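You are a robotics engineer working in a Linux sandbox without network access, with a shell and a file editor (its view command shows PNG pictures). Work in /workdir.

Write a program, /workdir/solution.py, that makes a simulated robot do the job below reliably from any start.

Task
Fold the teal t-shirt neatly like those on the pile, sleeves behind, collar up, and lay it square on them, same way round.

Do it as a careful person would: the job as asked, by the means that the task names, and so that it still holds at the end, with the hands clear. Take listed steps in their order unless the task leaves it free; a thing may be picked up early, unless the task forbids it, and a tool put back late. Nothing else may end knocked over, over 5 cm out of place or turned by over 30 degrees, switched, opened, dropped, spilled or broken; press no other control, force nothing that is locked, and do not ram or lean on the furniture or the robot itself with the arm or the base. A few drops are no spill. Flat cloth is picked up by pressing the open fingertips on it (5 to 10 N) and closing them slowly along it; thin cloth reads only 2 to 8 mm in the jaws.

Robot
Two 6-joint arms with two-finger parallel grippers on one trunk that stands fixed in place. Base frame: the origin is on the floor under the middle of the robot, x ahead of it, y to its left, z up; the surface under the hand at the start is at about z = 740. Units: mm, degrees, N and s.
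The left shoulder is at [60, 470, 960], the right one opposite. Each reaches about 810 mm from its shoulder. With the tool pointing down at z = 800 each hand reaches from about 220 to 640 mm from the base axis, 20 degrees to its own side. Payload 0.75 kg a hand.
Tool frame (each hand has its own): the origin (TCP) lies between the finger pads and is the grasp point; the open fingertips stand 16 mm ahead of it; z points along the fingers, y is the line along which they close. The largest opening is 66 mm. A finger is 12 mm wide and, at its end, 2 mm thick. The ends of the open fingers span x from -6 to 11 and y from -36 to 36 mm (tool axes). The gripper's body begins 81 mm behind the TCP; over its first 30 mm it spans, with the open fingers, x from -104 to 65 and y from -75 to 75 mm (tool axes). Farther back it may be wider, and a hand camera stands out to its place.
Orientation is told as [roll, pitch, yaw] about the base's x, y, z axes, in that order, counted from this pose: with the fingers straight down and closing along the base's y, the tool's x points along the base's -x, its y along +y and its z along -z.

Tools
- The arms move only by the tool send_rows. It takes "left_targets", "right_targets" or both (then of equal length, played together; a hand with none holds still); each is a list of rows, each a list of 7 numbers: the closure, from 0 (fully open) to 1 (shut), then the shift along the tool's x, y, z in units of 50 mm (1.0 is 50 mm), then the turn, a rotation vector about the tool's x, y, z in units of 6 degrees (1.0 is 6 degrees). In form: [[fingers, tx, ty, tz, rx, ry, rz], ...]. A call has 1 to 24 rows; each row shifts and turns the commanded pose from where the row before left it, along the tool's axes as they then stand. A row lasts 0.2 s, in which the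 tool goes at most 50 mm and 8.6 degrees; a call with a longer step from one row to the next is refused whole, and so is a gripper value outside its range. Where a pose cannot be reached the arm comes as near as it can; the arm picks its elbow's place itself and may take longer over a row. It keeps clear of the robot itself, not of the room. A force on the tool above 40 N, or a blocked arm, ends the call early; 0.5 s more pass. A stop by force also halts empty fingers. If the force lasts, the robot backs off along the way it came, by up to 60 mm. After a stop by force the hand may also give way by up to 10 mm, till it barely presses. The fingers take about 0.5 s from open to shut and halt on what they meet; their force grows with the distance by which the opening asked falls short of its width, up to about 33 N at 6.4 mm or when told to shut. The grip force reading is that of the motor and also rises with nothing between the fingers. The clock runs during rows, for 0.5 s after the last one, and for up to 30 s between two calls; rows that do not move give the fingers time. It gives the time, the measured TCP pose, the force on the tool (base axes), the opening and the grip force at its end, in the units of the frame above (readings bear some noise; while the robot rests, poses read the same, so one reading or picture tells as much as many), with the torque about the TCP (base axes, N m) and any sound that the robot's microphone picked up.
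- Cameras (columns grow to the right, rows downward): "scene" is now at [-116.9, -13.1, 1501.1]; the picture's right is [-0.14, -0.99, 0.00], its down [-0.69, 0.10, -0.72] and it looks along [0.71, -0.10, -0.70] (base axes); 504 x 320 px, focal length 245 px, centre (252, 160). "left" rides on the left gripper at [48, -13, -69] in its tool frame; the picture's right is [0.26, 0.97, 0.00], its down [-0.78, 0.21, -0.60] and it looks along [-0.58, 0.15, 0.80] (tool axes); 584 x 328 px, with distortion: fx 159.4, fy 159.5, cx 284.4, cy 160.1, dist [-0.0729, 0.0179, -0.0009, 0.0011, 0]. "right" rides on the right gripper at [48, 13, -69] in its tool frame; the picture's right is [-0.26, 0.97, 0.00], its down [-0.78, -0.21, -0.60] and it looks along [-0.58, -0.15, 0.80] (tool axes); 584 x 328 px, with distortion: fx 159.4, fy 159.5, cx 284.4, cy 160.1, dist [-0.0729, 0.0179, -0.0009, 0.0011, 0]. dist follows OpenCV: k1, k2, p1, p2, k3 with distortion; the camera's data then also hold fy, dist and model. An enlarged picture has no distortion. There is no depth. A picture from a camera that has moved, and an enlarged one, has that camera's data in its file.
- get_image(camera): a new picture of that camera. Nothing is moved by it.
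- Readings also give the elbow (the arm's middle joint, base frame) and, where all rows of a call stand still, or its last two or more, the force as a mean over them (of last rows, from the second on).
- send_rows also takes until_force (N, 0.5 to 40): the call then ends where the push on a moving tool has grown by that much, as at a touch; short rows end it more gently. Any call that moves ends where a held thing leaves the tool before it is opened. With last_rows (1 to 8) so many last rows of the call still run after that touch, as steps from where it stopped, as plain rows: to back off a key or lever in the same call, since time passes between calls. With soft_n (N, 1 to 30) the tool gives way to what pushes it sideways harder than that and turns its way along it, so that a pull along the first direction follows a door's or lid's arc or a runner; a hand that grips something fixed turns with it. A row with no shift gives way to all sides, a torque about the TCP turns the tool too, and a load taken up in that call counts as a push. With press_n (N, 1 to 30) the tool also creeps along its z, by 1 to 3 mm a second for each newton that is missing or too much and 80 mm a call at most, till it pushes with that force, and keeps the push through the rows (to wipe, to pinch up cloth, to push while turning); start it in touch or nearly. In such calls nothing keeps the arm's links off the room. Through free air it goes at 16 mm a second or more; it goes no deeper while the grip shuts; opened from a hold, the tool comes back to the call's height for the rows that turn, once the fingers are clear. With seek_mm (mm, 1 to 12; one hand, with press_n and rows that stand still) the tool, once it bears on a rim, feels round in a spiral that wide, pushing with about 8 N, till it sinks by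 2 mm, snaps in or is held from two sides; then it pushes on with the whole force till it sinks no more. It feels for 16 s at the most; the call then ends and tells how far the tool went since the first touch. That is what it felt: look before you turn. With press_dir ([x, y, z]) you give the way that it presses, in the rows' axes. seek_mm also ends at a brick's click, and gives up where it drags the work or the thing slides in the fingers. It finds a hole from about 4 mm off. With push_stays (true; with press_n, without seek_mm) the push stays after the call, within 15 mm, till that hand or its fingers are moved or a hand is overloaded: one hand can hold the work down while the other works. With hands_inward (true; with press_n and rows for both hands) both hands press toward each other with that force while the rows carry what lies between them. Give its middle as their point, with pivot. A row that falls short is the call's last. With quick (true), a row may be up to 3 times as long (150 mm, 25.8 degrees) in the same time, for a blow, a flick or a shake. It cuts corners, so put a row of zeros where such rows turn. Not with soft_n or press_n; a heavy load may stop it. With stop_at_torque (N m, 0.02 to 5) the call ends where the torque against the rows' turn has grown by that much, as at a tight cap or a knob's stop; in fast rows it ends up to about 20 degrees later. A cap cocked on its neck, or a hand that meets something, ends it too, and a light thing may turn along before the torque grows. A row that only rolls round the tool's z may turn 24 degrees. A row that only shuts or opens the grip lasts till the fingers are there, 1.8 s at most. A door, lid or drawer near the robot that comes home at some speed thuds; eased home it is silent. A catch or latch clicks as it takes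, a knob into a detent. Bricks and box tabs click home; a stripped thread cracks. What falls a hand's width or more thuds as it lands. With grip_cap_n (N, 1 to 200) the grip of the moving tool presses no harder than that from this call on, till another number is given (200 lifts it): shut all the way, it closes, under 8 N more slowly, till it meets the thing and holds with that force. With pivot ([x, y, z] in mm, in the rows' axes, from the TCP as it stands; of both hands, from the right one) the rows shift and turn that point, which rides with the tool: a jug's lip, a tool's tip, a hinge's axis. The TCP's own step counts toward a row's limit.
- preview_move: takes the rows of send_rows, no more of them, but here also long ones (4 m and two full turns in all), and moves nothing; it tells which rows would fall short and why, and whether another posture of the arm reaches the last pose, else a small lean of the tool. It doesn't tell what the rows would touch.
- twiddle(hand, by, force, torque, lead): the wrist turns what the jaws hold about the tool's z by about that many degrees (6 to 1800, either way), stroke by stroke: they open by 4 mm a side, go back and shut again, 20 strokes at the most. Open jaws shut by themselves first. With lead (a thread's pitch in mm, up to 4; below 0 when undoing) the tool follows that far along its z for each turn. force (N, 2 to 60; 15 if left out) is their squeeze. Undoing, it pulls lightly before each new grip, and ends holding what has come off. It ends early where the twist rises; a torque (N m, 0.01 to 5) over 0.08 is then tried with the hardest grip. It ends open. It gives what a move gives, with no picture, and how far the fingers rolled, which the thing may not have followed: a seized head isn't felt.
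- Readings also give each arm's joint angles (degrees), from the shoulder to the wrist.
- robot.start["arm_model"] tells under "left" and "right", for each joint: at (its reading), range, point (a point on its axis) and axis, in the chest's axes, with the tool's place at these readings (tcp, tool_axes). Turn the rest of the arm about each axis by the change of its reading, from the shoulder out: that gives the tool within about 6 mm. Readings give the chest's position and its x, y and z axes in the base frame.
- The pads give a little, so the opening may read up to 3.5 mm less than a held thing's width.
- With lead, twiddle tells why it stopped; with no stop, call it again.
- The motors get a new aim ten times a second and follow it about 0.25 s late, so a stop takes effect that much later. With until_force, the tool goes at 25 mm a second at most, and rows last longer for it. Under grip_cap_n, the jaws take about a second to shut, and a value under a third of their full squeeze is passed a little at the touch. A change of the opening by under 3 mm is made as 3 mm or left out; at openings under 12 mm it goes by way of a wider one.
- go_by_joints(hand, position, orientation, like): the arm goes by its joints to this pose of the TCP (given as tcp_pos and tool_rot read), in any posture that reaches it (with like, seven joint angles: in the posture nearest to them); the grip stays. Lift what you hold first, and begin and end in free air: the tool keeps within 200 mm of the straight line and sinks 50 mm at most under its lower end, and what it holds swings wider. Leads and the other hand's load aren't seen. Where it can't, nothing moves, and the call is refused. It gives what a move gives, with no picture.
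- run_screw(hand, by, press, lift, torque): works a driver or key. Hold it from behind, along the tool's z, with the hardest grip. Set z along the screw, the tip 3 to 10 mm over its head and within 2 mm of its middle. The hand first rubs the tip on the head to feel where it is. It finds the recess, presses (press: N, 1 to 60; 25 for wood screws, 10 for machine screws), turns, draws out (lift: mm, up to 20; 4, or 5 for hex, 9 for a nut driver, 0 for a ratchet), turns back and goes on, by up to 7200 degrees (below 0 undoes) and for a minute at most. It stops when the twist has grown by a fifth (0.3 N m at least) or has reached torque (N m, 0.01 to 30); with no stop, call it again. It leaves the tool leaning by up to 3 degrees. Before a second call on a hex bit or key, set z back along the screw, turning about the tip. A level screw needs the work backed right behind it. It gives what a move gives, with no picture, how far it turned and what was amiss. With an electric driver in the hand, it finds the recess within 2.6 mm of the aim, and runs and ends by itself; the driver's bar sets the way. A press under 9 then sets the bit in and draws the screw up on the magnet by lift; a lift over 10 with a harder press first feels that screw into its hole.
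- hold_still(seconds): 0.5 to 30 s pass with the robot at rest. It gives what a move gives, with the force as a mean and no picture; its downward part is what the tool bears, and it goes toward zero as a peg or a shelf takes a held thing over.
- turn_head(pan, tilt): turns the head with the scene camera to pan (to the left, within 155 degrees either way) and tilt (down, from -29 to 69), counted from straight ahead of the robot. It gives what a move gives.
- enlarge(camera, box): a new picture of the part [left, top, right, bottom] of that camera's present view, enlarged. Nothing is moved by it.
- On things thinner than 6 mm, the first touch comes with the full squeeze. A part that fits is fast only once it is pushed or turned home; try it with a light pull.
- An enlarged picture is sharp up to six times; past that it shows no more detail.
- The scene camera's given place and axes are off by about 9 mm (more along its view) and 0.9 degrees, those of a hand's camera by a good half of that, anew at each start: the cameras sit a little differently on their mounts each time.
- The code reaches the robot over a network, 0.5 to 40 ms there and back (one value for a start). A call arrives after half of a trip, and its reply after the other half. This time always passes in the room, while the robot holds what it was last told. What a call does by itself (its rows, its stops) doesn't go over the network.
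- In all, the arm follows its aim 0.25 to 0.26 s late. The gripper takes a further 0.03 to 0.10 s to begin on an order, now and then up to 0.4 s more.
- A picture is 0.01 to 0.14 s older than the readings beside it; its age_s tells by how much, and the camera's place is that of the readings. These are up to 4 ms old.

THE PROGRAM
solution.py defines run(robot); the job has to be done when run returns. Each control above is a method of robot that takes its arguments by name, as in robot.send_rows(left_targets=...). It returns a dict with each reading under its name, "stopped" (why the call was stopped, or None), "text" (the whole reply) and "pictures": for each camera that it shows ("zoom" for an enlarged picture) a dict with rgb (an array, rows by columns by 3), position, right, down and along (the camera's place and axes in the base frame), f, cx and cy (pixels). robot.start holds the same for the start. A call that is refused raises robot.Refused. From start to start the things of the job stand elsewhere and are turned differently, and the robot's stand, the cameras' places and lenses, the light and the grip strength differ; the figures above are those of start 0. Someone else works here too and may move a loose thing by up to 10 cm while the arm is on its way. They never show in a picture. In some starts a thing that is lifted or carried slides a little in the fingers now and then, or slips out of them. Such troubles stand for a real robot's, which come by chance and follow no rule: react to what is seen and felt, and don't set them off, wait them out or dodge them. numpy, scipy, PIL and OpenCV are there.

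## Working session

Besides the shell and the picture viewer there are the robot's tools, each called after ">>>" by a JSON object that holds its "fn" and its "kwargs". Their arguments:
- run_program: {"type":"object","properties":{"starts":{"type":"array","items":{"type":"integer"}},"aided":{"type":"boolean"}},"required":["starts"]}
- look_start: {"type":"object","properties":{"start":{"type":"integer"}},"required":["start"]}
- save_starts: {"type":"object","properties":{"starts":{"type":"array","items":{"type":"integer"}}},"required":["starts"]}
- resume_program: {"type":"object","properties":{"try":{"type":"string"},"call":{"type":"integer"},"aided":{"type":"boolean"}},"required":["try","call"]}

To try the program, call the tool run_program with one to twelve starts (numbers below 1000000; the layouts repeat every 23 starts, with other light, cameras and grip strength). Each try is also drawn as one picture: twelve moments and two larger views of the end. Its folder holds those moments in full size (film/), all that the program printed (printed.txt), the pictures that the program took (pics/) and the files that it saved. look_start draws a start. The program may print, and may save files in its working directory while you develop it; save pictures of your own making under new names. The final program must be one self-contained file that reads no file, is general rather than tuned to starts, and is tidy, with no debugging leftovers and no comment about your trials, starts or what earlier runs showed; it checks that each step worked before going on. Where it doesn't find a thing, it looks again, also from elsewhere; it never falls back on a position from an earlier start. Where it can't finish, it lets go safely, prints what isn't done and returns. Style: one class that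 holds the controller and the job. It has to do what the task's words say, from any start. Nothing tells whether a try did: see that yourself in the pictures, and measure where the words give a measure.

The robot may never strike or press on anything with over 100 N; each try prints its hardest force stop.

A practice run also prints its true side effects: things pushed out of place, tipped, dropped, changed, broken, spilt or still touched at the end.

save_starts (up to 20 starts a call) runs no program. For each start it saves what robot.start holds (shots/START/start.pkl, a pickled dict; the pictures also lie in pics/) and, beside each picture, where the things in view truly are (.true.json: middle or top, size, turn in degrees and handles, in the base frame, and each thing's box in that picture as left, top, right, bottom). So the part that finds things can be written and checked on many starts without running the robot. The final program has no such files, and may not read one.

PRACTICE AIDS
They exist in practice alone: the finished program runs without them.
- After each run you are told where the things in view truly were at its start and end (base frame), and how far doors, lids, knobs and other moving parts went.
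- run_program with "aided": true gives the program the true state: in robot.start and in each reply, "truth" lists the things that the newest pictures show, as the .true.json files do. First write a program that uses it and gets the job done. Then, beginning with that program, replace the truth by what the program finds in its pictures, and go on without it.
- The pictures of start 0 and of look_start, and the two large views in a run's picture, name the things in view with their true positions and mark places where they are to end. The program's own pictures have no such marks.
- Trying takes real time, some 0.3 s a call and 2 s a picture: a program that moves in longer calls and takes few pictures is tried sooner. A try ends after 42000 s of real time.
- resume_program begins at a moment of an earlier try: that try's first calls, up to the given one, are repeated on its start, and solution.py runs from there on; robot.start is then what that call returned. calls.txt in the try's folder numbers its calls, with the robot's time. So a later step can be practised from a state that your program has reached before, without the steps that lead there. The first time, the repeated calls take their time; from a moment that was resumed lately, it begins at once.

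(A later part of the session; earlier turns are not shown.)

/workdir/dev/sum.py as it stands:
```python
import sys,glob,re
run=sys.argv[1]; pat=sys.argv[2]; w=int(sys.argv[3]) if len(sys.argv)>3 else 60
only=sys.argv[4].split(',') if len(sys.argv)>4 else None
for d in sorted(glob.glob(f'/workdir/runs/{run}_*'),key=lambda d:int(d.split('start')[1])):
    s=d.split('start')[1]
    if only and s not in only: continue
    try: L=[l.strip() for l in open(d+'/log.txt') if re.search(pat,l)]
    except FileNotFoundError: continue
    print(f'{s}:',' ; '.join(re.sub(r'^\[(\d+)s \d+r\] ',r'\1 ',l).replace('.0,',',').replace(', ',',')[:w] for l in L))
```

```bash
cd /workdir && cat dev/src/c_see.py dev/src/d_pile.py
```

```text
    # ---------------------------------------------------------------- seeing

    def camera(self, picture, mount=None):
        """The 3 x 4 matrix of a picture, corrected for how the camera sits on its mount."""
        mount = self.mount if mount is None else mount
        axes = np.array([picture[k] for k in ('right', 'down', 'along')], float)
        place = np.array(picture['position']) + mount[3:] @ axes
        axes = Rotation.from_rotvec(np.radians(mount[:3])).as_matrix() @ axes
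        lens = np.array([[picture['f'], 0, picture['cx'] - .5], [0, picture['f'], picture['cy'] - .5], [0, 0, 1]])
        return lens @ np.c_[axes, -axes @ place]

    def pixels(self, picture, points, mount=None):
        matrix = self.camera(picture, mount)
        seen = np.asarray(points, float) @ matrix[:, :3].T + matrix[:, 3]
        return seen[..., :2] / seen[..., 2:]

    def turn_head(self, pan, tilt):
        if (pan, tilt) != self.head:
            self.head, self.reply = (pan, tilt), self.robot.turn_head(pan=pan, tilt=tilt)
        self.overview = self.robot.get_image(camera='scene')['pictures']['scene']

    def photograph(self, low, high, z=TABLE):
        """An enlarged picture of the level rectangle between two corners."""
        spots = self.pixels(self.overview, [(x, y, z) for x in (low[0], high[0]) for y in (low[1], high[1])])
        size = self.overview['rgb'].shape[1::-1]
        box = [*np.clip(spots.min(0), 0, size), *np.clip(spots.max(0) + 1, 0, size)]
        reply = self.robot.enlarge(camera='scene', box=[int(v) for v in box])
        self.truth = reply.get('truth', [])  #DEV
        return reply['pictures']['zoom']

    def from_above(self, picture, z):
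        """The picture laid onto the plane at height z, with the table's white as 1."""
        plane = np.array([[0, 1, MAP_ORIGIN[0]], [1, 0, MAP_ORIGIN[1]], [0, 0, z], [0, 0, 1]])
        view = cv2.warpPerspective(picture['rgb'], self.camera(picture) @ plane, MAP_SHAPE[::-1],
                                   flags=cv2.INTER_LINEAR | cv2.WARP_INVERSE_MAP)
        return (cv2.GaussianBlur(view, (0, 0), 1) / self.white).astype(np.float32)

    @staticmethod
    def disc(radius):
        return cv2.getStructuringElement(cv2.MORPH_ELLIPSE, (2 * radius + 1,) * 2)

    def blob(self, mask):
        """The largest patch of a mask, with its holes filled."""
        mask = cv2.morphologyEx(mask.astype(np.uint8), cv2.MORPH_OPEN, self.disc(2))
        mask = cv2.morphologyEx(mask, cv2.MORPH_CLOSE, self.disc(3))
        outlines = cv2.findContours(mask, cv2.RETR_EXTERNAL, cv2.CHAIN_APPROX_NONE)[0]
        return cv2.drawContours(np.zeros_like(mask), sorted(outlines, key=cv2.contourArea)[-1:], -1, 1, -1) > 0

    @staticmethod
    def points(mask):
        return np.argwhere(mask) + MAP_ORIGIN

    @staticmethod
    def holds(mask, points):
        """Whether the mask is set at each of the points."""
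        index = np.clip(np.round(np.asarray(points) - MAP_ORIGIN).astype(int), 0, np.subtract(MAP_SHAPE, 1))
        return mask[index[..., 0], index[..., 1]]

    @staticmethod
    def teal(view):
        red, green, blue = np.moveaxis(view, -1, 0)
        return (red < .8 * green) & (blue > .92 * green) & (blue < 1.4 * green + .02) & (green > .025)

    @staticmethod
    def colourfulness(view):
        return 1 - view.min(-1) / (view.max(-1) + 1e-3)

    def survey_table(self):
        """Takes the table's colour and outline; returns where it is bare."""
        self.white = np.ones(3)
        view = self.from_above(self.overview, TABLE)
        self.white = np.median(view[160:620, 170:1070].reshape(-1, 3), 0)
        view = cv2.GaussianBlur(view / self.white, (0, 0), 3)
        bare = (self.colourfulness(view) < .1) & (view[..., 1] > .55)
        bare[:int(NEAREST - MAP_ORIGIN[0]) - 10] = False
        bare = cv2.morphologyEx(bare.astype(np.uint8), cv2.MORPH_OPEN, self.disc(15)) > 0
        left, top, width, height = cv2.boundingRect(self.blob(bare).astype(np.uint8))
        self.near = max(NEAREST, top + MAP_ORIGIN[0] + 8)
        self.table = np.zeros(MAP_SHAPE, bool)
        self.table[top * (self.near > NEAREST + 15):top + height, left:left + width] = True
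        self.log('table', top + MAP_ORIGIN[0], top + height + MAP_ORIGIN[0], left + MAP_ORIGIN[1], left + width + MAP_ORIGIN[1], self.white)  #DEV
        return bare & self.table

    def sight_fingertip(self, hand):
        """Where the near corner of the shut fingertips is and where a picture shows it, if it does."""
        place, axes = self.measured(hand)
        corner = place + 11 * axes[:, 0]
        picture = self.photograph(corner[:2] - 70, corner[:2] + 70, corner[2])
        expected, beside, ahead = self.pixels(picture, [corner, corner + axes[:, 1], corner + axes[:, 2]])
        scale = np.linalg.norm(beside - expected)
        image = cv2.GaussianBlur(picture['rgb'], (0, 0), 1) / self.white
        dark = (image[..., 1] < .68 * np.percentile(image[..., 1], 75)) & (self.colourfulness(image) < .25)
        finger = np.argwhere(self.blob(dark))[:, ::-1]
        finger = finger[np.linalg.norm(finger - expected, axis=1) < 64 * scale]
        if len(finger) < 200:
            return None
        lead = finger @ (ahead - expected) / np.linalg.norm(ahead - expected)
        seen = finger[lead > lead.max() - 3].mean(0)
        return (picture, corner, seen, scale) if np.linalg.norm(seen - expected) < 48 * scale else None

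    def calibrate(self):
        """Finds how the head camera sits on its mount from the sight of the fingertips over bare table."""
        self.turn_head(*HEAD_POSES[0])
        room = cv2.distanceTransform(self.survey_table().astype(np.uint8), cv2.DIST_L2, 5)
        eye, z = np.array(self.overview['position']), TABLE + 95
        spots = {h: [] for h in HANDS}
        for h, wish in itertools.product(HANDS, ((520, 400), (540, 260), (500, 110))):
            grid = np.array([(x, SIDE[h] * y) for x in range(460, 600, 20) for y in range(110, 500, 20)], float)
            backdrop = eye[:2] + (grid - eye[:2]) * (eye[2] - TABLE) / (eye[2] - z)
            cost = (np.linalg.norm(grid * [1, SIDE[h]] - wish, axis=1) + 20 * np.maximum(0, 50 - self.holds(room, backdrop))
                    + 3 * np.maximum(0, np.linalg.norm(grid - SHOULDER[h][:2], axis=1) - 580))
            spots[h].append([*grid[np.argmin(cost)], z])
        sights = []
        for pair in zip(*spots.values()):
            self.move({h: self.pose(h, spot, self.tool(self.azimuth(spot - eye), 3)) for h, spot in zip(HANDS, pair)}, opening=0)
            sights += filter(None, map(self.sight_fingertip, HANDS))

        def misfit(mount):
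            errors = [(self.pixels(picture, place, mount) - seen) / scale / 3 for picture, place, seen, scale in sights]
            return np.concatenate([*errors, mount[:3] / .7, mount[3:] / 6])

        self.mount = least_squares(misfit, np.zeros(6), loss='soft_l1').x
        self.log('mount', self.mount, 'res', misfit(self.mount)[:-6] * 3)  #DEV
        self.park()

    def search(self, name, colours, z):
        """A close view from above of the thing with these colours, and its mask. The head tries several angles."""
        for head in HEAD_POSES:
            self.turn_head(*head)
            points = self.points(self.blob(colours(self.from_above(self.overview, z)) & self.table))
            if len(points) > 8000:
                picture = self.photograph(points.min(0) - 35, points.max(0) + 35, z)
                self.picture = picture  #DEV
                view = self.from_above(picture, z)
                mask = self.blob(colours(view) & self.table)
                if mask.sum() > 8000:
                    return view, mask
        raise RuntimeError(f'{name} is not to be seen')

    def rectangle(self, points):
        """Middle, azimuth of the longer side, and (length, width) of the rectangle around points."""
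        middle, size, azimuth = cv2.minAreaRect(points.astype(np.float32))
        return np.array(middle), azimuth + 90 * (size[1] > size[0]), np.array(sorted(size)[::-1])

    # ---------------------------------------------------------------- the pile

    def find_pile(self):
        """Looks where the pile lies. A view in which it is partly hidden doesn't count."""
        view, pile = self.search('the pile', lambda view: (self.colourfulness(view) > .35) & ~self.teal(view) & (view.max(-1) > .2),
                                 TABLE + PILE_HEIGHT - 9)
        tint = view / (view.sum(-1, keepdims=True) + 1e-3)
        alike = np.linalg.norm(tint - np.median(tint[pile], 0), axis=-1) < .12
        top = self.blob(alike & pile)
        middle, azimuth, size = self.rectangle(self.points(top))
        printed = self.points(top & ~alike)
        if len(printed) and (printed.mean(0) - middle) @ self.way(azimuth) > 0:
            azimuth = self.wrap(azimuth + 180)
        if self.pile is None or np.abs(size + 9 - PILE_SIZE).max() < 16:
            self.pile = middle + 5 * self.way(azimuth), azimuth
        self.log('pile', self.pile[0], self.pile[1], size, self.true('red'), self.true('blue'))  #DEV

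    def on_pile(self, places):
        """Places as lengths along and across the pile, from its middle."""
        return (places - self.pile[0]) @ self.frame(self.pile[1]).T

    def ground(self, place):
        """The place with the height of what the shirt lies on there."""
        return np.append(place, TABLE + PILE_HEIGHT * np.all(np.abs(self.on_pile(place)) < PILE_SIZE / 2 + 15))

    def lane(self, half=145.):
        """The y at which a shirt that is held twice this wide stays clear of the pile."""
        return max(60., self.pile[0][1] + np.abs(self.frame(self.pile[1])[:, 1]) @ PILE_SIZE / 2 + 32 + max(half, 145))

    def can_push(self, contacts, headings, shirt):
        """Whether the right hand has reach and room at each place, and at the one behind it where it would come down."""
        places = np.array([contacts, contacts - STAND_OFF * self.way(headings).T])
        reach = np.linalg.norm(places - SHOULDER['right'][:2], axis=-1)
        room = places[..., 0] - 50 * np.cos(np.radians(headings)).clip(0) > NEAREST + 10
        free = shirt is None or self.beyond(shirt, places.reshape(-1, 2)).reshape(2, -1) > 45
        return room & free & (reach < 640) & (reach > 190) & self.holds(self.table, places)

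    def plan_push(self, cost, shirt, for_good):
        """The arc, pushed from one of the pile's sides, that lowers the cost most: contacts, headings, and the pile after it.

        Unless the pile is moved for good, the arc must be one that can be pushed the other way too.
        """
        middle, azimuth = self.pile
        best = cost(middle[None], np.array([azimuth]))[0] - 4, None
        for quarter, drift, bend in itertools.product(range(4), np.linspace(-.15, .15, 7), np.linspace(-.24, .24, 25)):
            depth, half = PILE_SIZE[::-1] / 2 if quarter % 2 else PILE_SIZE / 2
            turning, drifting = -PILE_GYRATION ** 2 * np.radians(bend), -depth * drift
            if abs(turning + drifting) > half - 45:
                continue
            turns = azimuth + bend * np.arange(10., 280., 5.)
            headings = turns + 90 * quarter
            ahead, left = self.way(headings).T, self.way(headings + 90).T
            middles = middle + np.cumsum(ahead + drift * left, 0) * 5 + 5 * (ahead[0] + drift * left[0])
            contacts = middles - (depth + 7) * ahead + np.clip(turning + drifting, 60 - half, half - 60) * left
            opposite = middles + (depth + 7) * ahead + np.clip(turning - drifting, 60 - half, half - 60) * left
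            pushing, starting = self.can_push(contacts, headings, shirt)
            allowed = np.logical_and.accumulate(pushing) & starting[0] & (for_good | self.can_push(opposite, headings + 180, None).all(0))
            costs = np.where(allowed, cost(middles, turns) + 20 * abs(drift) + 20 * abs(bend) + 6 * (quarter == 2), np.inf)
            last = int(np.argmin(costs))
            if costs[last] < best[0]:
                best = costs[last], (contacts[:last + 1], headings[:last + 1], (middles[last], turns[last]))
        return best[1]

    def push(self, contacts, headings):
        """Slides the right hand's spread fingertips lightly along the table against the pile's side."""
        hand, halfway = 'right', len(contacts) // 2
        off = self.wrap(headings[halfway] - self.azimuth(contacts[halfway] - SHOULDER[hand][:2]))
        tools = [self.tool(heading, 22) if abs(off) <= 90 else self.tool(heading + 180, -26) for heading in headings]
        self.touch_down({hand: ([*(contacts[0] - STAND_OFF * self.way(headings[0])), TABLE], tools[0])}, JAWS, 2)
        stops = list(zip(contacts + 5 * self.way(headings).T, tools))[::-4][::-1]
        for stage in [stops[first:first + 3] for first in range(0, len(stops), 3)] + [stops[-1:]]:
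            level = self.aim[hand][0][2] = self.measured(hand)[0][2]
            lag = np.clip(self.aim[hand][0] - self.measured(hand)[0], -15, 15)
            self.move(*[{hand: self.pose(hand, [*place, level] + lag, axes)} for place, axes in stage], step=15, press_n=1)
            self.say('pushing')  #DEV
        self.say('pushed')  #DEV
        self.move({hand: self.pose(hand, self.aim[hand][0] + [*(-35 * self.way(headings[-1])), 15], tools[-1])})
        self.park([hand])

    def move_pile(self, cost, enough, find, shirt, for_good):
        """Pushes the pile, keeping off the shirt, until it lies well enough; returns the number of pushes."""
        for pushes in range(6):
            plan = None if enough(*self.pile) else self.plan_push(cost, shirt, for_good)
            if plan is None:
                return pushes
            self.home = self.home or self.pile
            contacts, headings, self.pile = plan
            self.log('push', contacts[0], contacts[-1], headings[0], headings[-1], *self.pile)  #DEV
            self.push(contacts, headings)
            find()
        return 6

    def out_of_reach(self, middles, azimuths):
        """By how much a pile lies too far off for folding a shirt onto it with both hands."""
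        def at(along, across):
            return middles + along * self.way(azimuths).T + across * self.way(azimuths + 90).T

        return np.max([np.linalg.norm(at(-90, -113) - SHOULDER['left'][:2], axis=-1) - 790,
                       np.linalg.norm(at(72, 78) - SHOULDER['right'][:2], axis=-1) - 705,
                       self.near - at(-90, 78)[..., 0], 3 * (np.abs(self.wrap(azimuths + 25)) - 35)], 0)

    def displacement(self, middles, azimuths):
        middle, azimuth = self.home or self.pile
        return np.hypot(np.linalg.norm(middles - middle, axis=-1), 1.6 * self.wrap(azimuths - azimuth))

    def fetch_pile(self, shirt):
        """Pushes the pile up beside the shirt, where both hands reach all of it. True if it was pushed."""
        rim = np.array([(along, across) for along in (-1, -.5, 0, .5, 1) for across in (-1, 1)]) * PILE_SIZE / 2

        def cost(middles, azimuths):
            rims = middles + rim[:, :1, None] * self.way(azimuths).T + rim[:, 1:, None] * self.way(azimuths + 90).T
            room = self.beyond(shirt, rims.reshape(-1, 2)).reshape(len(rim), -1).min(0)
            return (np.maximum(0, self.out_of_reach(middles, azimuths) + 20) + 2 * np.maximum(0, 20 - room)
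                    + .1 * self.displacement(middles, azimuths))

        self.find_pile()
        pushes = self.move_pile(cost, lambda *pile: self.out_of_reach(*pile) < 0, self.find_pile, shirt, for_good=False)
        if self.out_of_reach(*self.pile) > 25:
            raise RuntimeError('the pile cannot be brought within reach of both hands')
        return pushes > 0

    def return_pile(self, find, shirt=None):
        """Pushes the pile back to where it lay. True if it is there."""
        self.move_pile(self.displacement, lambda *pile: self.displacement(*pile) < 24, find, shirt, for_good=True)
        return self.displacement(*self.pile) < 42
```

```bash
cd /workdir && cat dev/src/e_shirt.py dev/src/f_hold.py
```

```text
    # ---------------------------------------------------------------- seeing the shirt

    def look(self, z=TABLE + 4):
        """The shirt from above: its points, the distance from its outline, and the points of its print."""
        view, mask = self.search('the teal t-shirt', self.teal, z)
        points = self.points(mask)
        inside = cv2.distanceTransform(mask.astype(np.uint8), cv2.DIST_L2, 5)
        outside = cv2.distanceTransform((~mask).astype(np.uint8), cv2.DIST_L2, 5)
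        printed = (view[..., 0] > 1.9 * np.median(view[..., 0][mask])) & (view[..., 0] > .75 * view[..., 1]) & (inside > 6)
        shirt = SimpleNamespace(view=view, mask=mask, points=points, distance=outside - inside, print_mask=printed,
                                printed=self.points(printed), front_up=printed.sum() > 2500)
        self.shots += 1; import pickle; pickle.dump((self.picture, self.mount, self.white, self.true('teal'), z), open(f'look{self.shots:02d}.pkl', 'wb'))  #DEV
        self.log('look', self.shots, 'area', len(points), 'print', len(shirt.printed), self.true('teal'))  #DEV
        return shirt

    @staticmethod
    def beyond(shirt, places):
        """How far outside the shirt's outline each place is; negative inside."""
        return map_coordinates(shirt.distance, (np.atleast_2d(places) - MAP_ORIGIN).T, order=1, mode='nearest')

    def edge(self, shirt, start, azimuth):
        """Where a line from a place on the shirt leaves it."""
        line = start + np.arange(500)[:, None] * self.way(azimuth)
        return line[np.argmax(self.beyond(shirt, line) > 0)]

    def fit(self, shirt, end):
        """Lays the outline of a smooth shirt, whose lower edge lies about at end, over the seen one."""
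        across = np.linspace(-135, 135, 11)
        top = np.c_[np.interp(np.abs(.9 * across), *SHOULDER_LINE), .9 * across]

        def gaps(pose):
            sides = [(along, side) for side in (BODY, -BODY) for along in np.arange(end + 15, max(end + 30, -75), 30)]
            marks = np.vstack([top, np.c_[np.full(11, pose[3]), across], sides])
            found = self.beyond(shirt, pose[:2] + marks @ self.frame(pose[2]))
            if end > HEM:       # the hem may show beyond the shoulders
                found[:11] -= found[:11].clip(top[:, 0] - COLLAR, 0)
            return found

        def misfit(pose):
            astray = (shirt.printed.mean(0) - pose[:2]) / 1.5 if len(shirt.printed) > 300 else np.zeros(2)
            return np.r_[gaps(pose), astray, (pose[3] - end) / 10]

        guesses = [[*(shirt.points.mean(0) - (COLLAR + end) / 2 * self.way(azimuth)), azimuth, end] for azimuth in range(-180, 180, 30)]
        best = min((least_squares(misfit, guess, loss='soft_l1', f_scale=6, x_scale=[1, 1, .3, 1], max_nfev=25) for guess in guesses),
                   key=lambda result: result.cost).x
        errors = np.abs(gaps(best))
        self.log('fit', best, 'mean', errors.mean(), *[np.round(v).astype(int).tolist() for v in np.split(gaps(best), [11, 22])])  #DEV
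        return SimpleNamespace(origin=best[:2], azimuth=self.wrap(best[2]), end=best[3], worst=errors.max(), mean=errors.mean())

    def tips(self, shirt):
        """The corners and flaps that stick out of the shirt: rows of x, y and how far they do."""
        radius = min(55, -.75 * shirt.distance.min())
        proud = (cv2.distanceTransform((shirt.distance > -radius).astype(np.uint8), cv2.DIST_L2, 5) - radius) * shirt.mask
        count, labels = cv2.connectedComponents((proud > 4).astype(np.uint8))
        patches = [labels == label for label in range(1, count)]
        return np.array([[*np.average(self.points(patch), 0, proud[patch] ** 2), proud[patch].max()] for patch in patches]).reshape(-1, 3)

    def depth(self):
        """How far from an edge to pinch; it varies after a miss."""
        return 17 + self.misses % 3 * 5

    def inset(self, shirt, place, hand):
        """The nearest place deep enough inside the outline to pinch, within the hand's reach if that is close."""
        deep = self.points(shirt.distance <= max(-self.depth(), shirt.distance.min() + 3))
        deep = deep[deep[:, 0] >= min(self.near + 6, deep[:, 0].max())]
        far = np.linalg.norm(deep - SHOULDER[hand][:2], axis=1) > 698
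        return deep[np.argmin(np.linalg.norm(deep - place, axis=1) + 35 * far)]

    def packet(self):
        """The shirt on the pile, with the middle and azimuth of the rectangle around it."""
        packet = self.look(PACKET_LEVEL)
        packet.middle, azimuth, _ = self.rectangle(packet.points)
        packet.azimuth = self.pile[1] + self.wrap(azimuth - self.pile[1], 90)
        self.log('packet', packet.middle, packet.azimuth, self.true('red'), self.true('blue'))  #DEV
        return packet

    def overhang(self, packet):
        """How far the packet's edges lie from the pile's. Rows: near and right, far and left."""
        placed = self.on_pile(packet.points)
        return np.array([placed.min(0) + PILE_SIZE / 2, placed.max(0) - PILE_SIZE / 2])

    def wrinkles(self, packet, left=np.inf):
        """How unevenly the plain cloth is shaded, up to a line that far left of the pile's middle."""
        shade = np.log(cv2.GaussianBlur(packet.view[..., 2], (0, 0), 2) + 1e-3)
        plain = (packet.distance < -16) & (cv2.dilate(packet.print_mask.astype(np.uint8), self.disc(14)) == 0)
        uneven = np.abs(shade - cv2.GaussianBlur(shade, (0, 0), 6))[plain][self.on_pile(self.points(plain))[:, 1] < left]
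        return uneven.sum() / max(1, len(uneven))

    def faults(self, packet):
        """What is wrong with the shirt as it lies on the pile."""
        points, printed = ((places - packet.middle) @ self.frame(packet.azimuth).T for places in (packet.points, packet.printed))
        size = np.ptp(points, axis=0)
        sides = [[self.edge(packet, packet.middle + step * self.way(packet.azimuth + turn + 90), packet.azimuth + turn)
                  for step in range(-70, 71, 10)] for turn in (90, 180, 270)]
        sticking_out = max(size[turn % 180 // 90] / 2 - np.median((side - packet.middle) @ self.way(packet.azimuth + turn))
                           for turn, side in zip((90, 180, 270), sides))
        checks = {'its size is not that of the pile': np.abs(size - PILE_SIZE).max() > 23,
                  'its edges are off those of the pile': np.abs(self.overhang(packet)).max() > 22,
                  'it is not square': len(points) < .83 * size.prod() or abs(packet.azimuth - self.pile[1]) > 9,
                  'a part sticks out': sticking_out > 15,
                  'it is wrinkled': self.wrinkles(packet) > .0225,
                  'its front is not in the middle on top': len(printed) < 2800 or np.abs(printed.mean(0) - [-25, 0]).max() > 21}
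        self.log('faults', size, 'edges', self.overhang(packet), 'fill', 100 * len(points) / size.prod(), 'out', sticking_out, 'wr', self.wrinkles(packet) * 1000, 'print', len(printed), printed.sum(0) / max(1, len(printed)), [k for k, v in checks.items() if v])  #DEV
        return [fault for fault, found in checks.items() if found]

    # ---------------------------------------------------------------- holding cloth

    def stances(self, hand, place, ridge=0., weight=0.):
        """The tool axes with which a hand can pinch at a place, each with a cost for leaning and missing the ridge."""
        outward = self.azimuth(place - SHOULDER[hand])
        found = []
        for off, lean in itertools.product(np.arange(-90, 90, 7.5), range(0, 43, 3)):
            axes = self.tool(outward + self.wrap(ridge + off - outward, 180), lean)
            if self.strain(hand, place - [0, 0, 8], axes[:, 2]) <= -2:
                found.append((lean ** 2 / 30 + weight * abs(off), axes))
        return found

    def stand(self, places, ridge, weight):
        """The best poses for pinching at places, hand: (x, y, z), that keep the grippers apart; or None."""
        choices = itertools.product(*(self.stances(h, place, ridge, weight) for h, place in places.items()))
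        for choice in sorted(choices, key=lambda choice: sum(cost for cost, _ in choice)):
            poses = {h: (place, axes) for (h, place), (_, axes) in zip(places.items(), choice)}
            if len(poses) == 1 or self.gap(poses) > 22:
                return poses
        return None

    def holding(self):
        return [h for h in HANDS if self.opening[h] == 0 and self.reply[h + '_grip_width'] > 1.1]

    def pinch(self, poses, force=6, opening=46, draw=9):
        """Presses the open fingertips on the cloth and shuts them. False, with the hands parked, if they miss it.

        A leaning hand tends to skid as it shuts, so it is drawn back a little.
        """
        self.log('pinch', *[np.r_[p[:2], self.azimuth(a[:, 1]) - 90, np.degrees(np.arccos(min(1, -a[2, 2])))] for p, a in poses.values()])  #DEV
        self.touch_down(poses, opening, force)
        if opening > 46:
            self.move(self.shifted(poses, [0, 0, 0]), rows=7, opening=14, gently=True, press_n=force)
        shut = {h: (self.aim[h][0] + [*(-draw * axes[:2, 2]), -1], self.aim[h][1]) for h, (_, axes) in poses.items()}
        for _ in range(3):
            if self.move(shut, opening=0, press_n=force):
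                break
        self.say('pinched')  #DEV
        self.move(self.shifted(poses, [0, 0, 4]), rows=3)
        self.say('eased')  #DEV
        self.yaw = {h: self.azimuth(axes[:, 1]) - 90 - self.bar()[3] for h, (_, axes) in poses.items()}
        if len(self.holding()) == len(poses):
            return True
        self.misses += 1
        self.release()
        return False

    def release(self):
        for _ in range(3):
            if self.move(self.shifted(HANDS, [0, 0, 2]), rows=3, opening=28):
                break
        self.move({h: self.pose(h, place - 50 * axes[:, 2] + [0, 0, 25], axes) for h, (place, axes) in self.aim.items()})
        self.park()
        self.ends = []

    def bar(self):
        """The line between the hands: x, y, z of its middle, its azimuth and half its length."""
        left, right = (self.aim[h][0] for h in HANDS)
        return np.array([*(left + right) / 2, self.azimuth(left - right), np.linalg.norm((left - right)[:2]) / 2])

    def carry(self, *stops, step=46., steady=None, **options):
        """Takes the bar through stops, each a dict of what changes. True if both hands still hold."""
        sag = {h: np.clip(self.aim[h][0][2] - self.measured(h)[0][2], 0, 30) for h in HANDS}
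        now, legs = self.bar() - [0, 0, np.mean(list(sag.values())), 0, 0], []
        for stop in stops:
            change = np.array([stop.get(name, value) for name, value in zip(('x', 'y', 'z', 'azimuth', 'half'), now)]) - now
            change[3] = self.wrap(change[3])
            way = np.linalg.norm(change[:3]) + abs(np.radians(change[3])) * now[4] + abs(change[4])
            count = int(np.ceil(max(way / step, abs(change[3]) / 7, 1)))
            for x, y, z, azimuth, half in now + np.outer(np.arange(1, count + 1) / count, change):
                for lean in range(0, 46, 3):
                    poses = {h: self.pose(h, [*([x, y] + SIDE[h] * half * self.way(azimuth)), z + sag[h]],
                                          self.tilt(azimuth, -SIDE[h] * lean) @ self.tool(azimuth + self.yaw[h])) for h in HANDS}
                    if self.gap(poses) > 26:
                        break
                if steady:
                    poses = self.steady_poses({h: poses[h][0] for h in HANDS}, azimuth, *steady)
                legs.append(poses)
            now = now + change
        done = self.move(*legs, step=49.5, **options)
        self.say('carried')  #DEV
        return done and len(self.holding()) == 2

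    def steady_poses(self, places, azimuth, along, across):
        a, b = (v.reshape(-1, 1) for v in np.meshgrid(np.arange(-70, 71, 4), np.arange(-68, 69, 4)))
        options = []
        for h in HANDS:
            axes = self.tilt(azimuth + 90, b) @ self.tilt(azimuth, a) @ self.tool(azimuth + self.yaw[h])
            low = places[h][2] + (axes[:, 2] @ GRIPPER.T).min(1)
            cost = ((1 if h == 'left' else .3) * (a[:, 0] - along * (h == 'left')) ** 2 + (.15 if h == 'left' else .5) * (b[:, 0] - across) ** 2
                    + 500 * self.strain(h, places[h], axes[..., 2]).clip(0) + 200 * (TABLE + 70 - low).clip(0))
            options.append([(cost[i], axes[i]) for i in np.argsort(cost)[:1 if h == 'left' else 900]])
        for (_, left), (_, right) in itertools.product(*options):
            poses = {'left': (places['left'], left), 'right': (places['right'], right)}
            if self.gap(poses) > 24:
                break
        return poses

    def stretch(self, least, most):
        """Draws the hands apart until the cloth between them is taut, which it hardly is below least."""
        for attempt in range(4):
            before, azimuth = dict(self.aim), self.bar()[3]
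            self.carry({'half': most}, step=15, until_force=7)
            outward = np.append(self.way(azimuth), 0)
            gains = [(self.aim[h][0] - before[h][0]) @ outward for h in HANDS]
            self.aim = {h: (before[h][0] + gain * outward, self.aim[h][1]) for h, gain in zip(HANDS, gains)}
            self.log('taut', self.bar()[4])  #DEV
            if len(self.holding()) < 2 or self.bar()[4] > least or attempt and gains[0] - gains[1] < 12:
                break
        return len(self.holding()) == 2

    def set_down(self):
        """Lays down whatever is still held, drawing it out along the table, and lets go."""
        holding = self.holding()
        if len(holding) == 2:
            self.carry({'z': TABLE + 400}, {'x': 280, 'y': self.lane(), 'azimuth': 90}, {'x': 520, 'z': TABLE + 14})
        elif holding:
            hand, other = holding[0], HANDS[holding[0] == 'left']
            place, axes = self.aim[hand][0], self.tool(self.azimuth(self.aim[hand][1][:, 1]) - 90)
            self.move(self.shifted([other], [0, 90 * SIDE[other], 60]), opening=28)
            self.park([other])
            path = np.vstack([np.linspace(place, [*place[:2], TABLE + 480], 7)[1:],
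                              np.linspace([*place[:2], TABLE + 480], [320, 170, TABLE + 480], 7)[1:],
                              np.linspace([320, 170, TABLE + 440], [520, self.lane() - 60, TABLE + 30], 12)])
            self.move(*[{hand: self.pose(hand, place, axes)} for place in path])
        self.release()

    def let_go(self, laid):
        """Lets go where the hands are if the shirt was laid, else sets it down first."""
        if laid:
            self.release()
        else:
            self.set_down()
        return laid
```

```bash
cd /workdir && cat dev/src/g_job.py
```

```text
    # ---------------------------------------------------------------- shaking the shirt out

    def pairs(self, shirt, flat):
        """Places for both hands to hang the shirt by, the most promising first, each pair with its kind.

        Hung by its hem or by its sleeves a shirt falls smooth. Where neither shows, one end of the last
        hold is paired with a tip that then hung free, which leads from corner to corner.
        """
        def either_way(*places):
            return [(dict(zip(hands, places)), 'tips') for hands in (HANDS, HANDS[::-1])]

        def outermost(direction):
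            return shirt.points[np.argmax(shirt.points @ direction)]

        ahead, left = self.frame(flat.azimuth)
        if flat.mean < 9 and flat.end < HEM + 18:
            hem = [flat.origin + flat.end * ahead + SIDE[h] * BODY * (left if shirt.front_up else -left) for h in HANDS]
            yield dict(zip(HANDS, hem)), 'hem'
            yield dict(zip(HANDS[::-1], hem)), 'crossed hem'
        if flat.mean < 9 and flat.end < HEM + 90:
            yield from either_way(outermost(.3 * ahead + left), outermost(.3 * ahead - left))
        hem = [outermost([-1, SIDE[h]]) for h in HANDS]
        straight = np.abs(self.beyond(shirt, np.linspace(*hem, 12)) + 18).max() < 36
        if straight and abs(np.linalg.norm(hem[0] - hem[1]) - 2 * BODY) < 40 and len(shirt.points) > 68000:
            yield dict(zip(HANDS, hem)), 'hem'
        tips = self.tips(shirt)
        if self.ends:
            normal = self.way(self.azimuth(self.ends[1] - self.ends[0]) + 90)
            free = tips[np.argsort(-np.abs((tips[:, :2] - self.ends[0]) @ normal) - 3 * tips[:, 2])][:2, :2]
            for tip, end in itertools.product([*free, np.mean(self.ends, 0) - [150, 0]], self.ends):
                if min(np.linalg.norm(tip - self.ends, axis=1)) > 90:
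                    yield from either_way(tip, end)
        tips = tips[tips[:, 2] > 8]
        if len(tips) < 2:
            tips = np.array([[*outermost(self.way(azimuth)), 0] for azimuth in range(0, 360, 15)])
        if len(shirt.points) < 50000:
            yield {h: tips[np.argmax(SIDE[h] * tips[:, 1] - .35 * tips[:, 0] + 2 * tips[:, 2].clip(0, 25)), :2] for h in HANDS}, 'tips'
        apart = np.linalg.norm(tips[:, None, :2] - tips[:, :2], axis=-1) + tips[:, 2] + tips[:, 2:]
        yield from either_way(*tips[list(np.unravel_index(np.argmax(apart), apart.shape)), :2])

    def grasp(self, shirt, pair, kind):
        """Poses for pinching the shirt just inside a pair of places, or None."""
        places = {h: self.ground(self.inset(shirt, place, h)) for h, place in pair.items()}
        across = places['left'] - places['right']
        if across[1] < -60 or np.linalg.norm(across) < 120:
            return None
        return self.stand(places, self.azimuth(across) - 90 * (kind != 'tips'), .4)

    def pull(self, shirt, pair):
        """Pulls the one of two places that is worse to get at toward where its hand reaches well."""
        places = dict(zip(HANDS, sorted(pair.values(), key=lambda place: -place[1])))
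        needy = max(HANDS, key=lambda h: np.linalg.norm(places[h] - SHOULDER[h][:2]))
        goal = np.array([400, self.lane() + (160 if needy == 'left' else -90)])
        for place in np.linspace(places[needy], goal, 12):
            hand = min(HANDS, key=lambda h: np.linalg.norm(place - SHOULDER[h][:2]))
            place = self.ground(self.inset(shirt, place, hand))
            poses = self.stand({hand: place}, 0, 0)
            if poses:
                by = goal - place[:2]
                by *= min(1, 130 / np.linalg.norm(by))
                if self.pinch(poses):
                    self.move(*[{hand: self.pose(hand, place + [*share * by, height], poses[hand][1])}
                                for share, height in ((.2, 30), (.5, 35), (.8, 30), (1, 14))], step=30)
                    self.release()
                return

    def hang(self, poses, kind):
        """Pinches the shirt, hangs it up and stretches it. False, with the hands parked, if that fails."""
        if not self.pinch(poses):
            return False
        raised = {'x': 380, 'y': self.lane(), 'z': TABLE + 440, 'azimuth': 90, 'half': self.bar()[4] + 4}
        if self.carry({'x': 400, 'z': TABLE + 220}, raised) and self.stretch(*((210, 260) if kind == 'tips' else (130, 156))):
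            return True
        return self.let_go(False)

    def lay_out(self, away):
        """Draws the hanging shirt out over the table, away from the robot or toward it. True if that went well."""
        half = self.bar()[4] - 3
        drop = float(np.interp(half, [160, 215], [395, 285]))
        y = self.lane(half)
        if away:
            first, last = 200, min(300 + drop, 60 + np.sqrt(705 ** 2 - (y - half + 470) ** 2))
        else:
            first, last = min(700, 60 + np.sqrt(750 ** 2 - (y - half + 470) ** 2)), self.near + 32
        ahead = np.sign(last - first)
        return (self.carry({'x': first, 'y': y, 'z': TABLE + drop + 35, 'half': half})
                and self.carry({'z': TABLE + drop + 5}, {'x': last - 35 * ahead, 'z': TABLE + 30}, {'x': last, 'z': TABLE + 10}))

    def change_hands(self):
        """Sets the held hem down crosswise and hangs the shirt up again with each hand at the other's corner."""
        y = max(-40, self.lane() - 135)
        laid = self.carry({'x': 400, 'y': 190, 'z': TABLE + 400, 'azimuth': 0, 'half': self.bar()[4] - 3},
                          {'z': TABLE + 190 - y}, {'y': y + 30, 'z': TABLE + 30}, {'y': y, 'z': TABLE + 10})
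        pair = {h: self.aim[other][0][:2] for h, other in zip(HANDS, HANDS[::-1])}
        poses = self.let_go(laid) and self.grasp(self.look(), pair, 'hem')
        return poses and self.hang(poses, 'hem')

    def shake_out(self, shirt, flat):
        """Takes the shirt a step nearer to lying smooth, with its front up and its collar far."""
        for pair, kind in self.pairs(shirt, flat):
            poses = self.grasp(shirt, pair, kind)
            if poses:
                break
        else:
            self.pull(shirt, pair)
            return
        self.log('shake', kind, pair, len(self.ends))  #DEV
        if self.hang(poses, kind) and (kind != 'crossed hem' or self.change_hands()):
            laid = self.lay_out(away=kind == 'tips')
            ends = [self.aim[h][0][:2] for h in pair]
            self.ends = ends if self.let_go(laid) else []

    def take_off(self):
        """Lifts the shirt off the pile by its collar end and sets it down on the table."""
        place = self.inset(self.look(PACKET_LEVEL - 8), self.pile[0] + 100 * self.way(self.pile[1]), 'right')
        poses = self.stand({'right': self.ground(place)}, self.pile[1], .2)
        if poses and self.pinch(poses):
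            self.set_down()

    # ---------------------------------------------------------------- folding

    def crease_grasp(self, shirt, flat):
        """Poses at both ends of the cross crease; None unless the shirt lies smooth, front up and collar far."""
        if not (shirt.front_up and abs(flat.azimuth) < 20 and flat.mean < 5.5 and flat.worst < 22 and flat.end < HEM + 18):
            return None
        ahead, left = self.frame(flat.azimuth)
        below = flat.origin + (CREASE - 30) * ahead         # clear of the sleeves
        places = {h: self.edge(shirt, below, flat.azimuth + 90 * SIDE[h]) + 30 * ahead - (self.depth() + 1) * SIDE[h] * left for h in HANDS}
        return self.stand({h: np.append(place, TABLE) for h, place in places.items()}, flat.azimuth + 90, 1)

    def fold_across(self, poses):
        """Hangs the shirt from its middle and lays it down with the hem half under and the collar to the right."""
        def short(way, height):
            return dict(zip('xy', [max(405, self.near + 155), 193] - way * self.way(80)), z=TABLE + height, azimuth=-10)

        if self.pinch(poses):
            self.let_go(self.carry({'z': TABLE + 120}, {'x': 420, 'y': 50, 'z': TABLE + 290, 'azimuth': 70})
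                        and self.stretch(138, 160)
                        and self.carry({**short(305, 275), 'half': self.bar()[4] - 3})
                        and self.carry(short(305, 215), short(215, 172), short(45, 40), short(0, 12), step=35))

    def side_grasp(self, shirt, halved):
        """Poses at both ends of the left fold line; None unless the shirt lies neatly halved with its collar to the right."""
        if not (shirt.front_up and abs(halved.azimuth + 98) < 22 and halved.mean < 4.5 and halved.worst < 22 and abs(halved.end - HALVED) < 20):
            return None
        ahead, left = self.frame(halved.azimuth)
        line = halved.origin + FOLD * left
        places = {'left': self.edge(shirt, line, halved.azimuth + 180) + (self.depth() - 1) * ahead,
                  'right': line + (COLLAR - 26 - self.depth()) * ahead}
        return self.stand({h: np.append(place, TABLE) for h, place in places.items()}, halved.azimuth, 1.5)

    def fold_onto_pile(self, poses, halved):
        """Hangs the halved shirt from its left fold line and lays it on the pile with both sides under. True if it did.

        It is looked at before the hands let go, and lifted and laid anew if it lies badly.
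        """
        left, right = (poses[h][0][:2] for h in HANDS)
        shift = np.array([((left + right) / 2 - halved.origin) @ self.way(halved.azimuth) - (COLLAR + halved.end) / 2 + 14, 0])

        def sweep(stops, step):
            middle, azimuth = self.pile
            return self.carry(*[dict(zip('xy', middle + (shift + [0, across]) @ self.frame(azimuth)),
                                     z=TABLE + PILE_HEIGHT + height, azimuth=azimuth + 180) for across, height in stops],
                              step=step, steady=(-22, 35))

        if not self.pinch(poses, 8, 62):
            return False
        held = self.carry({'x': 420, 'z': TABLE + 150}, {'x': 420, 'y': 100, 'z': TABLE + 375, 'azimuth': 90})
        self.aim = {h: (np.append(self.measured(h)[0][:2], place[2]), axes) for h, (place, axes) in self.aim.items()}
        held = held and self.carry({'half': np.linalg.norm(left - right) / 2 + 10}, step=15)
        self.truth = self.robot.enlarge(camera='scene', box=[170, 70, 300, 200]).get('truth', []); self.log('hanging', np.linalg.norm(left - right) / 2, self.true('teal'))  #DEV
        self.find_pile()
        for approach in ([], LIFT, LIFT):
            self.log('test', 'lay', shift)  #DEV
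            held = held and sweep([*approach, (250, 295)], 46) and all(sweep(stops, 30) for stops in LAY)
            if not held:
                break
            packet = self.packet()
            overhang = self.overhang(packet)
            self.log('inhold', overhang, self.wrinkles(packet, 25) * 1000)  #DEV
            if np.abs(overhang).max() < 17 and self.wrinkles(packet, 25) < .026:
                break
            shift -= .8 * np.clip(overhang.mean(0), -20, 20)
        return self.let_go(held)

    def fold(self):
        """Works the shirt from however it lies until it is laid on the pile, looking before each step."""
        for _ in range(STEPS):
            shirt = self.look()
            if self.beyond(shirt, self.pile[0]) < 50:
                self.take_off()
                continue
            halved, flat = self.fit(shirt, HALVED), self.fit(shirt, HEM)
            if poses := self.side_grasp(shirt, halved):
                if not self.fetch_pile(shirt) and self.fold_onto_pile(poses, halved):
                    return
            elif poses := self.crease_grasp(shirt, flat):
                self.fold_across(poses)
            else:
                self.find_pile()
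                self.shake_out(shirt, flat)
        raise RuntimeError('the t-shirt could not be folded')

    # ---------------------------------------------------------------- the job

    def job(self):
        """Folds the shirt, again if it comes out badly, and puts the pile back. Returns what is left wrong."""
        self.park()
        self.calibrate()
        self.find_pile()
        for _ in range(ATTEMPTS):
            self.fold()
            packet = self.packet()
            faults = self.faults(packet)
            if not faults:
                break
        offset, turn = self.frame(packet.azimuth) @ (self.pile[0] - packet.middle), self.pile[1] - packet.azimuth

        def follow_pile():
            seen = self.packet()
            self.pile = seen.middle + offset @ self.frame(seen.azimuth), seen.azimuth + turn

        back = self.return_pile(follow_pile)
        return [f'the t-shirt is on the pile, but {fault}' for fault in faults] + ['the pile is not back in its place'] * (not back)

    def run(self):
        try:
            undone = self.job()
        except (RuntimeError, self.robot.Refused) as trouble:
            undone = [str(trouble)]
            with suppress(RuntimeError, self.robot.Refused):
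                self.set_down()
                if self.home:
                    self.return_pile(self.find_pile, self.look())
        for what in undone:
            print('Not done:', what)
```

```bash
cd /workdir && ls | head -50; ls dev; cat dev/lays.py; cat dev/tests.py; python dev/sum.py 033 'test|inhold|faults' 200
```

```text
__pycache__
dev
pics
runs
shots
solution.py
start0
bias.py
build.sh
c1.py
cal32.py
cal32b.py
decide.py
e1.py
e10.py
e11.py
e2.py
e3.py
e4.py
e5.py
e6.py
e7.py
e8.py
e9.py
fin.py
flow.py
h.py
hang.py
held.py
hrect.py
inhold.py
lays.py
lib.py
looks.py
m1.py
mock.py
mock2.py
mont.py
neat.py
off.py
ortho.py
plan.py
pushes.py
rev.py
sdat.py
seq.py
show.sh
src
src_025
src_026
src_027
src_030
src_031
src_033
strip.py
sum.py
t32.py
tang.py
tests.py
tfin.py
vis.py
x.sh
x1.py
xdat.py
import sys;sys.path.insert(0,'/workdir/dev')
from tests import *
def lays(run,s):
    d=f'/workdir/runs/{run}_start{s}'; L=open(d+'/log.txt').read().split('\n')
    for i,l in enumerate(L):
        m=re.search(r'\] pile (\[.*?\]) (\S+)',l)
        if m: pile=(np.array(ast.literal_eval(m[1])),float(m[2]))
        if '] packet' in l and ('] inhold' in L[i+1] or '] faults' in L[i+1]):
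            yield ('held' if 'inhold' in L[i+1] else 'free'),f"{d}/look{int(L[i-1].split()[3]):02d}.pkl",pile
def starts(run): return sorted(int(d.split('start')[1]) for d in glob.glob(f'/workdir/runs/{run}_start*'))
if __name__=='__main__':
    ims=[]
    for s in (sys.argv[2].split(',') if len(sys.argv)>2 and sys.argv[2]!='all' else starts(sys.argv[1])):
        for name,fn,pile in lays(sys.argv[1],s):
            if len(sys.argv)>3 and name!=sys.argv[3]: continue
            im=aligned(fn,pile,320); cv2.putText(im,f'{s} {name}',(3,24),0,.9,(0,0,255),2); ims.append(im)
    n=4 if len(ims)<=12 else 7; mont(ims,cols=n,w=min(400,1900//n))
import sys;sys.path.insert(0,'/workdir/dev')
from sdat import *
def aligned(fn,pile,n=300):
    pic,mount,white,T,z=pickle.load(open(fn,'rb')); f=folder(mount,white); v=f.from_above(pic,z); m=f.teal(v); F=f.frame(pile[1])
    M=np.array([[-F[1,1],-F[0,1],0],[-F[1,0],-F[0,0],0]]); c=(pile[0]-S.MAP_ORIGIN)[::-1]; M[:,2]=c-M[:,:2]@[n/2,n/2]
    v=v*np.clip(.5/np.median(v[m][:,1]),1,3); im=cv2.warpAffine(np.clip(v*230,0,255).astype(np.uint8)[:,:,::-1],M,(n,n),flags=cv2.WARP_INVERSE_MAP|cv2.INTER_LINEAR)
    cv2.rectangle(im,(n//2-94,n//2-114),(n//2+94,n//2+114),(0,255,255),1); return im
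def tests(run,s):
    d=f'/workdir/runs/{run}_start{s}'; name=None
    for l in open(d+'/log.txt'):
        m=re.search(r'\] pile (\[.*?\]) (\S+)',l)
        if m: pile=(np.array(ast.literal_eval(m[1])),float(m[2]))
        if '] test ' in l: name=l.split()[3]
        if '] look ' in l and name: yield name,f"{d}/look{int(l.split()[3]):02d}.pkl",pile; name='free' if name!='free' and '] packet' not in l and LAST==name else None
LAST=sys.argv[3] if len(sys.argv)>3 else ''
if __name__=='__main__':
    rows=[]
    for s in sys.argv[2].split(','):
        row=[]
        for name,fn,pile in tests(sys.argv[1],s):
            im=aligned(fn,pile,320); cv2.putText(im,f'{s} {name}',(3,24),0,.9,(0,0,255),2); row.append(im)
        rows.append(row)
    n=max(map(len,rows)); mont([im for r in rows for im in r+[r[0]*0]*(n-len(r))],cols=n,w=min(260,1980//n))
0: 143 test lay [0.8,0.0] ; 157 inhold [[-24.2,10.0],[6.8,-2.1]] 16.799999237060547 ; 157 test lay [7.7,-3.1] ; 170 inhold [[-20.9,8.8],[10.4,-4.4]] 20.5 ; 170 test lay [11.9,-4.9] ; 183 inhold [[-10,8.4],[11.2,-7.2]] 18.100000381469727 ; 196 faults [247.8,182.3] edges [[-10.3,7.5],[10.4,2.0]] fill 82.7 out 23.9 wr 17.299999237060547 print 4581 [-16,7.1] ['it is not square','a part sticks out']
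1: 137 test lay [1.4,0.0] ; 153 inhold [[10,8.2],[14.6,-5.1]] 14.5 ; 163 faults [236.6,189.5] edges [[9.5,6.7],[13.7,11.7]] fill 85.2 out 6.3 wr 15.800000190734863 print 4410 [-29.6,4.1] []
3: 141 test lay [0.2,0.0] ; 157 inhold [[1.4,5.4],[-1.5,-8.6]] 14.399999618530273 ; 171 faults [231.3,182.0] edges [[7.3,5.0],[1.5,6.7]] fill 88.1 out 11.6 wr 14.800000190734863 print 4440 [-21.6,-2.8] []
4: 138 test lay [1.3,0.0] ; 159 inhold [[21.9,3.6],[33.5,-1.6]] 18.200000762939453 ; 159 test lay [-14.7,-0.8] ; 179 inhold [[2.7,-5.1],[16.6,-5.2]] 17.600000381469727 ; 187 faults [228.3,198.3] edges [[1.1,-11.5],[1.7,4.0]] fill 86.6 out 3.2 wr 15.300000190734863 print 3826 [-25.3,12.4] []
5: 148 test lay [0.6,0.0] ; 165 inhold [[-24.7,-2.5],[2.9,1.2]] 17.100000381469727 ; 165 test lay [9.3,0.5] ; 180 inhold [[-8.4,-2.5],[8.7,-2.7]] 18.0 ; 188 faults [238.3,195.5] edges [[-7.8,-3.4],[5.5,1.1]] fill 83.6 out 20.2 wr 18.799999237060547 print 4260 [-18.9,6.4] ['a part sticks out']
6: 143 test lay [1.2,0.0] ; 159 inhold [[0.6,-4.3],[6.4,-7.7]] 17.5 ; 168 faults [230.3,201.2] edges [[0.8,-4.8],[3.3,7.5]] fill 86.3 out 8.2 wr 16.700000762939453 print 4458 [-22.3,6.0] []
8: 143 test lay [0.5,0.0] ; 162 inhold [[-21.4,-7.2],[7,-0.2]] 20.700000762939453 ; 162 test lay [6.3,3.0] ; 178 inhold [[-24.4,-8.7],[0.6,-0.4]] 19.799999237060547 ; 178 test lay [15.8,6.6] ; 196 inhold [[-10.7,-4.4],[23.6,0.8]] 25.100000381469727 ; 208 faults [244.8,198.7] edges [[-12.1,-5.5],[3.5,4.4]] fill 80.4 out 28.4 wr 23.0 print 4045 [3.9,19.5] ['it is not square','a part sticks out','it is wrinkled','its front is not in the middle on top
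9: 169 test lay [0.1,0.0] ; 185 inhold [[-6.6,14.3],[10.6,1.2]] 31.700000762939453 ; 185 test lay [-1.5,-6.2] ; 197 inhold [[-8.6,9.9],[-1.8,-6.7]] 29.700000762939453 ; 197 test lay [2.7,-7.4] ; 210 inhold [[-3.7,4.2],[-1.5,-7.8]] 26.299999237060547 ; 218 faults [230.9,186.3] edges [[-3.7,3.1],[-2.7,1.2]] fill 85.7 out 20.5 wr 22.5 print 4208 [-20.5,-3.9] ['a part sticks out']
10: 
13: 151 test lay [0.8,0.0] ; 168 inhold [[1.3,-8.0],[1.4,4.5]] 17.5 ; 181 faults [215.5,203.7] edges [[1.3,-8.7],[-12,8.7]] fill 89.8 out 3.8 wr 18.299999237060547 print 3906 [-25.9,1.3] []
15: 141 test lay [0.8,0.0] ; 156 inhold [[1.7,13.3],[5.4,-1.9]] 21.799999237060547 ; 170 faults [224,183.6] edges [[5.5,10.5],[0.3,5.3]] fill 91.3 out 1.8 wr 20.100000381469727 print 4681 [-26,0.6] []
16: 143 test lay [0.5,0.0] ; 160 inhold [[4.3,5.8],[6.3,-3.9]] 18.399999618530273 ; 174 faults [230.3,188.4] edges [[4.2,3.4],[10.9,7.4]] fill 91.0 out 2.1 wr 16.0 print 4268 [-31.2,4.9] []
```

```bash
cd /workdir && python dev/lays.py 033 all free
```

```text
(no output)
```

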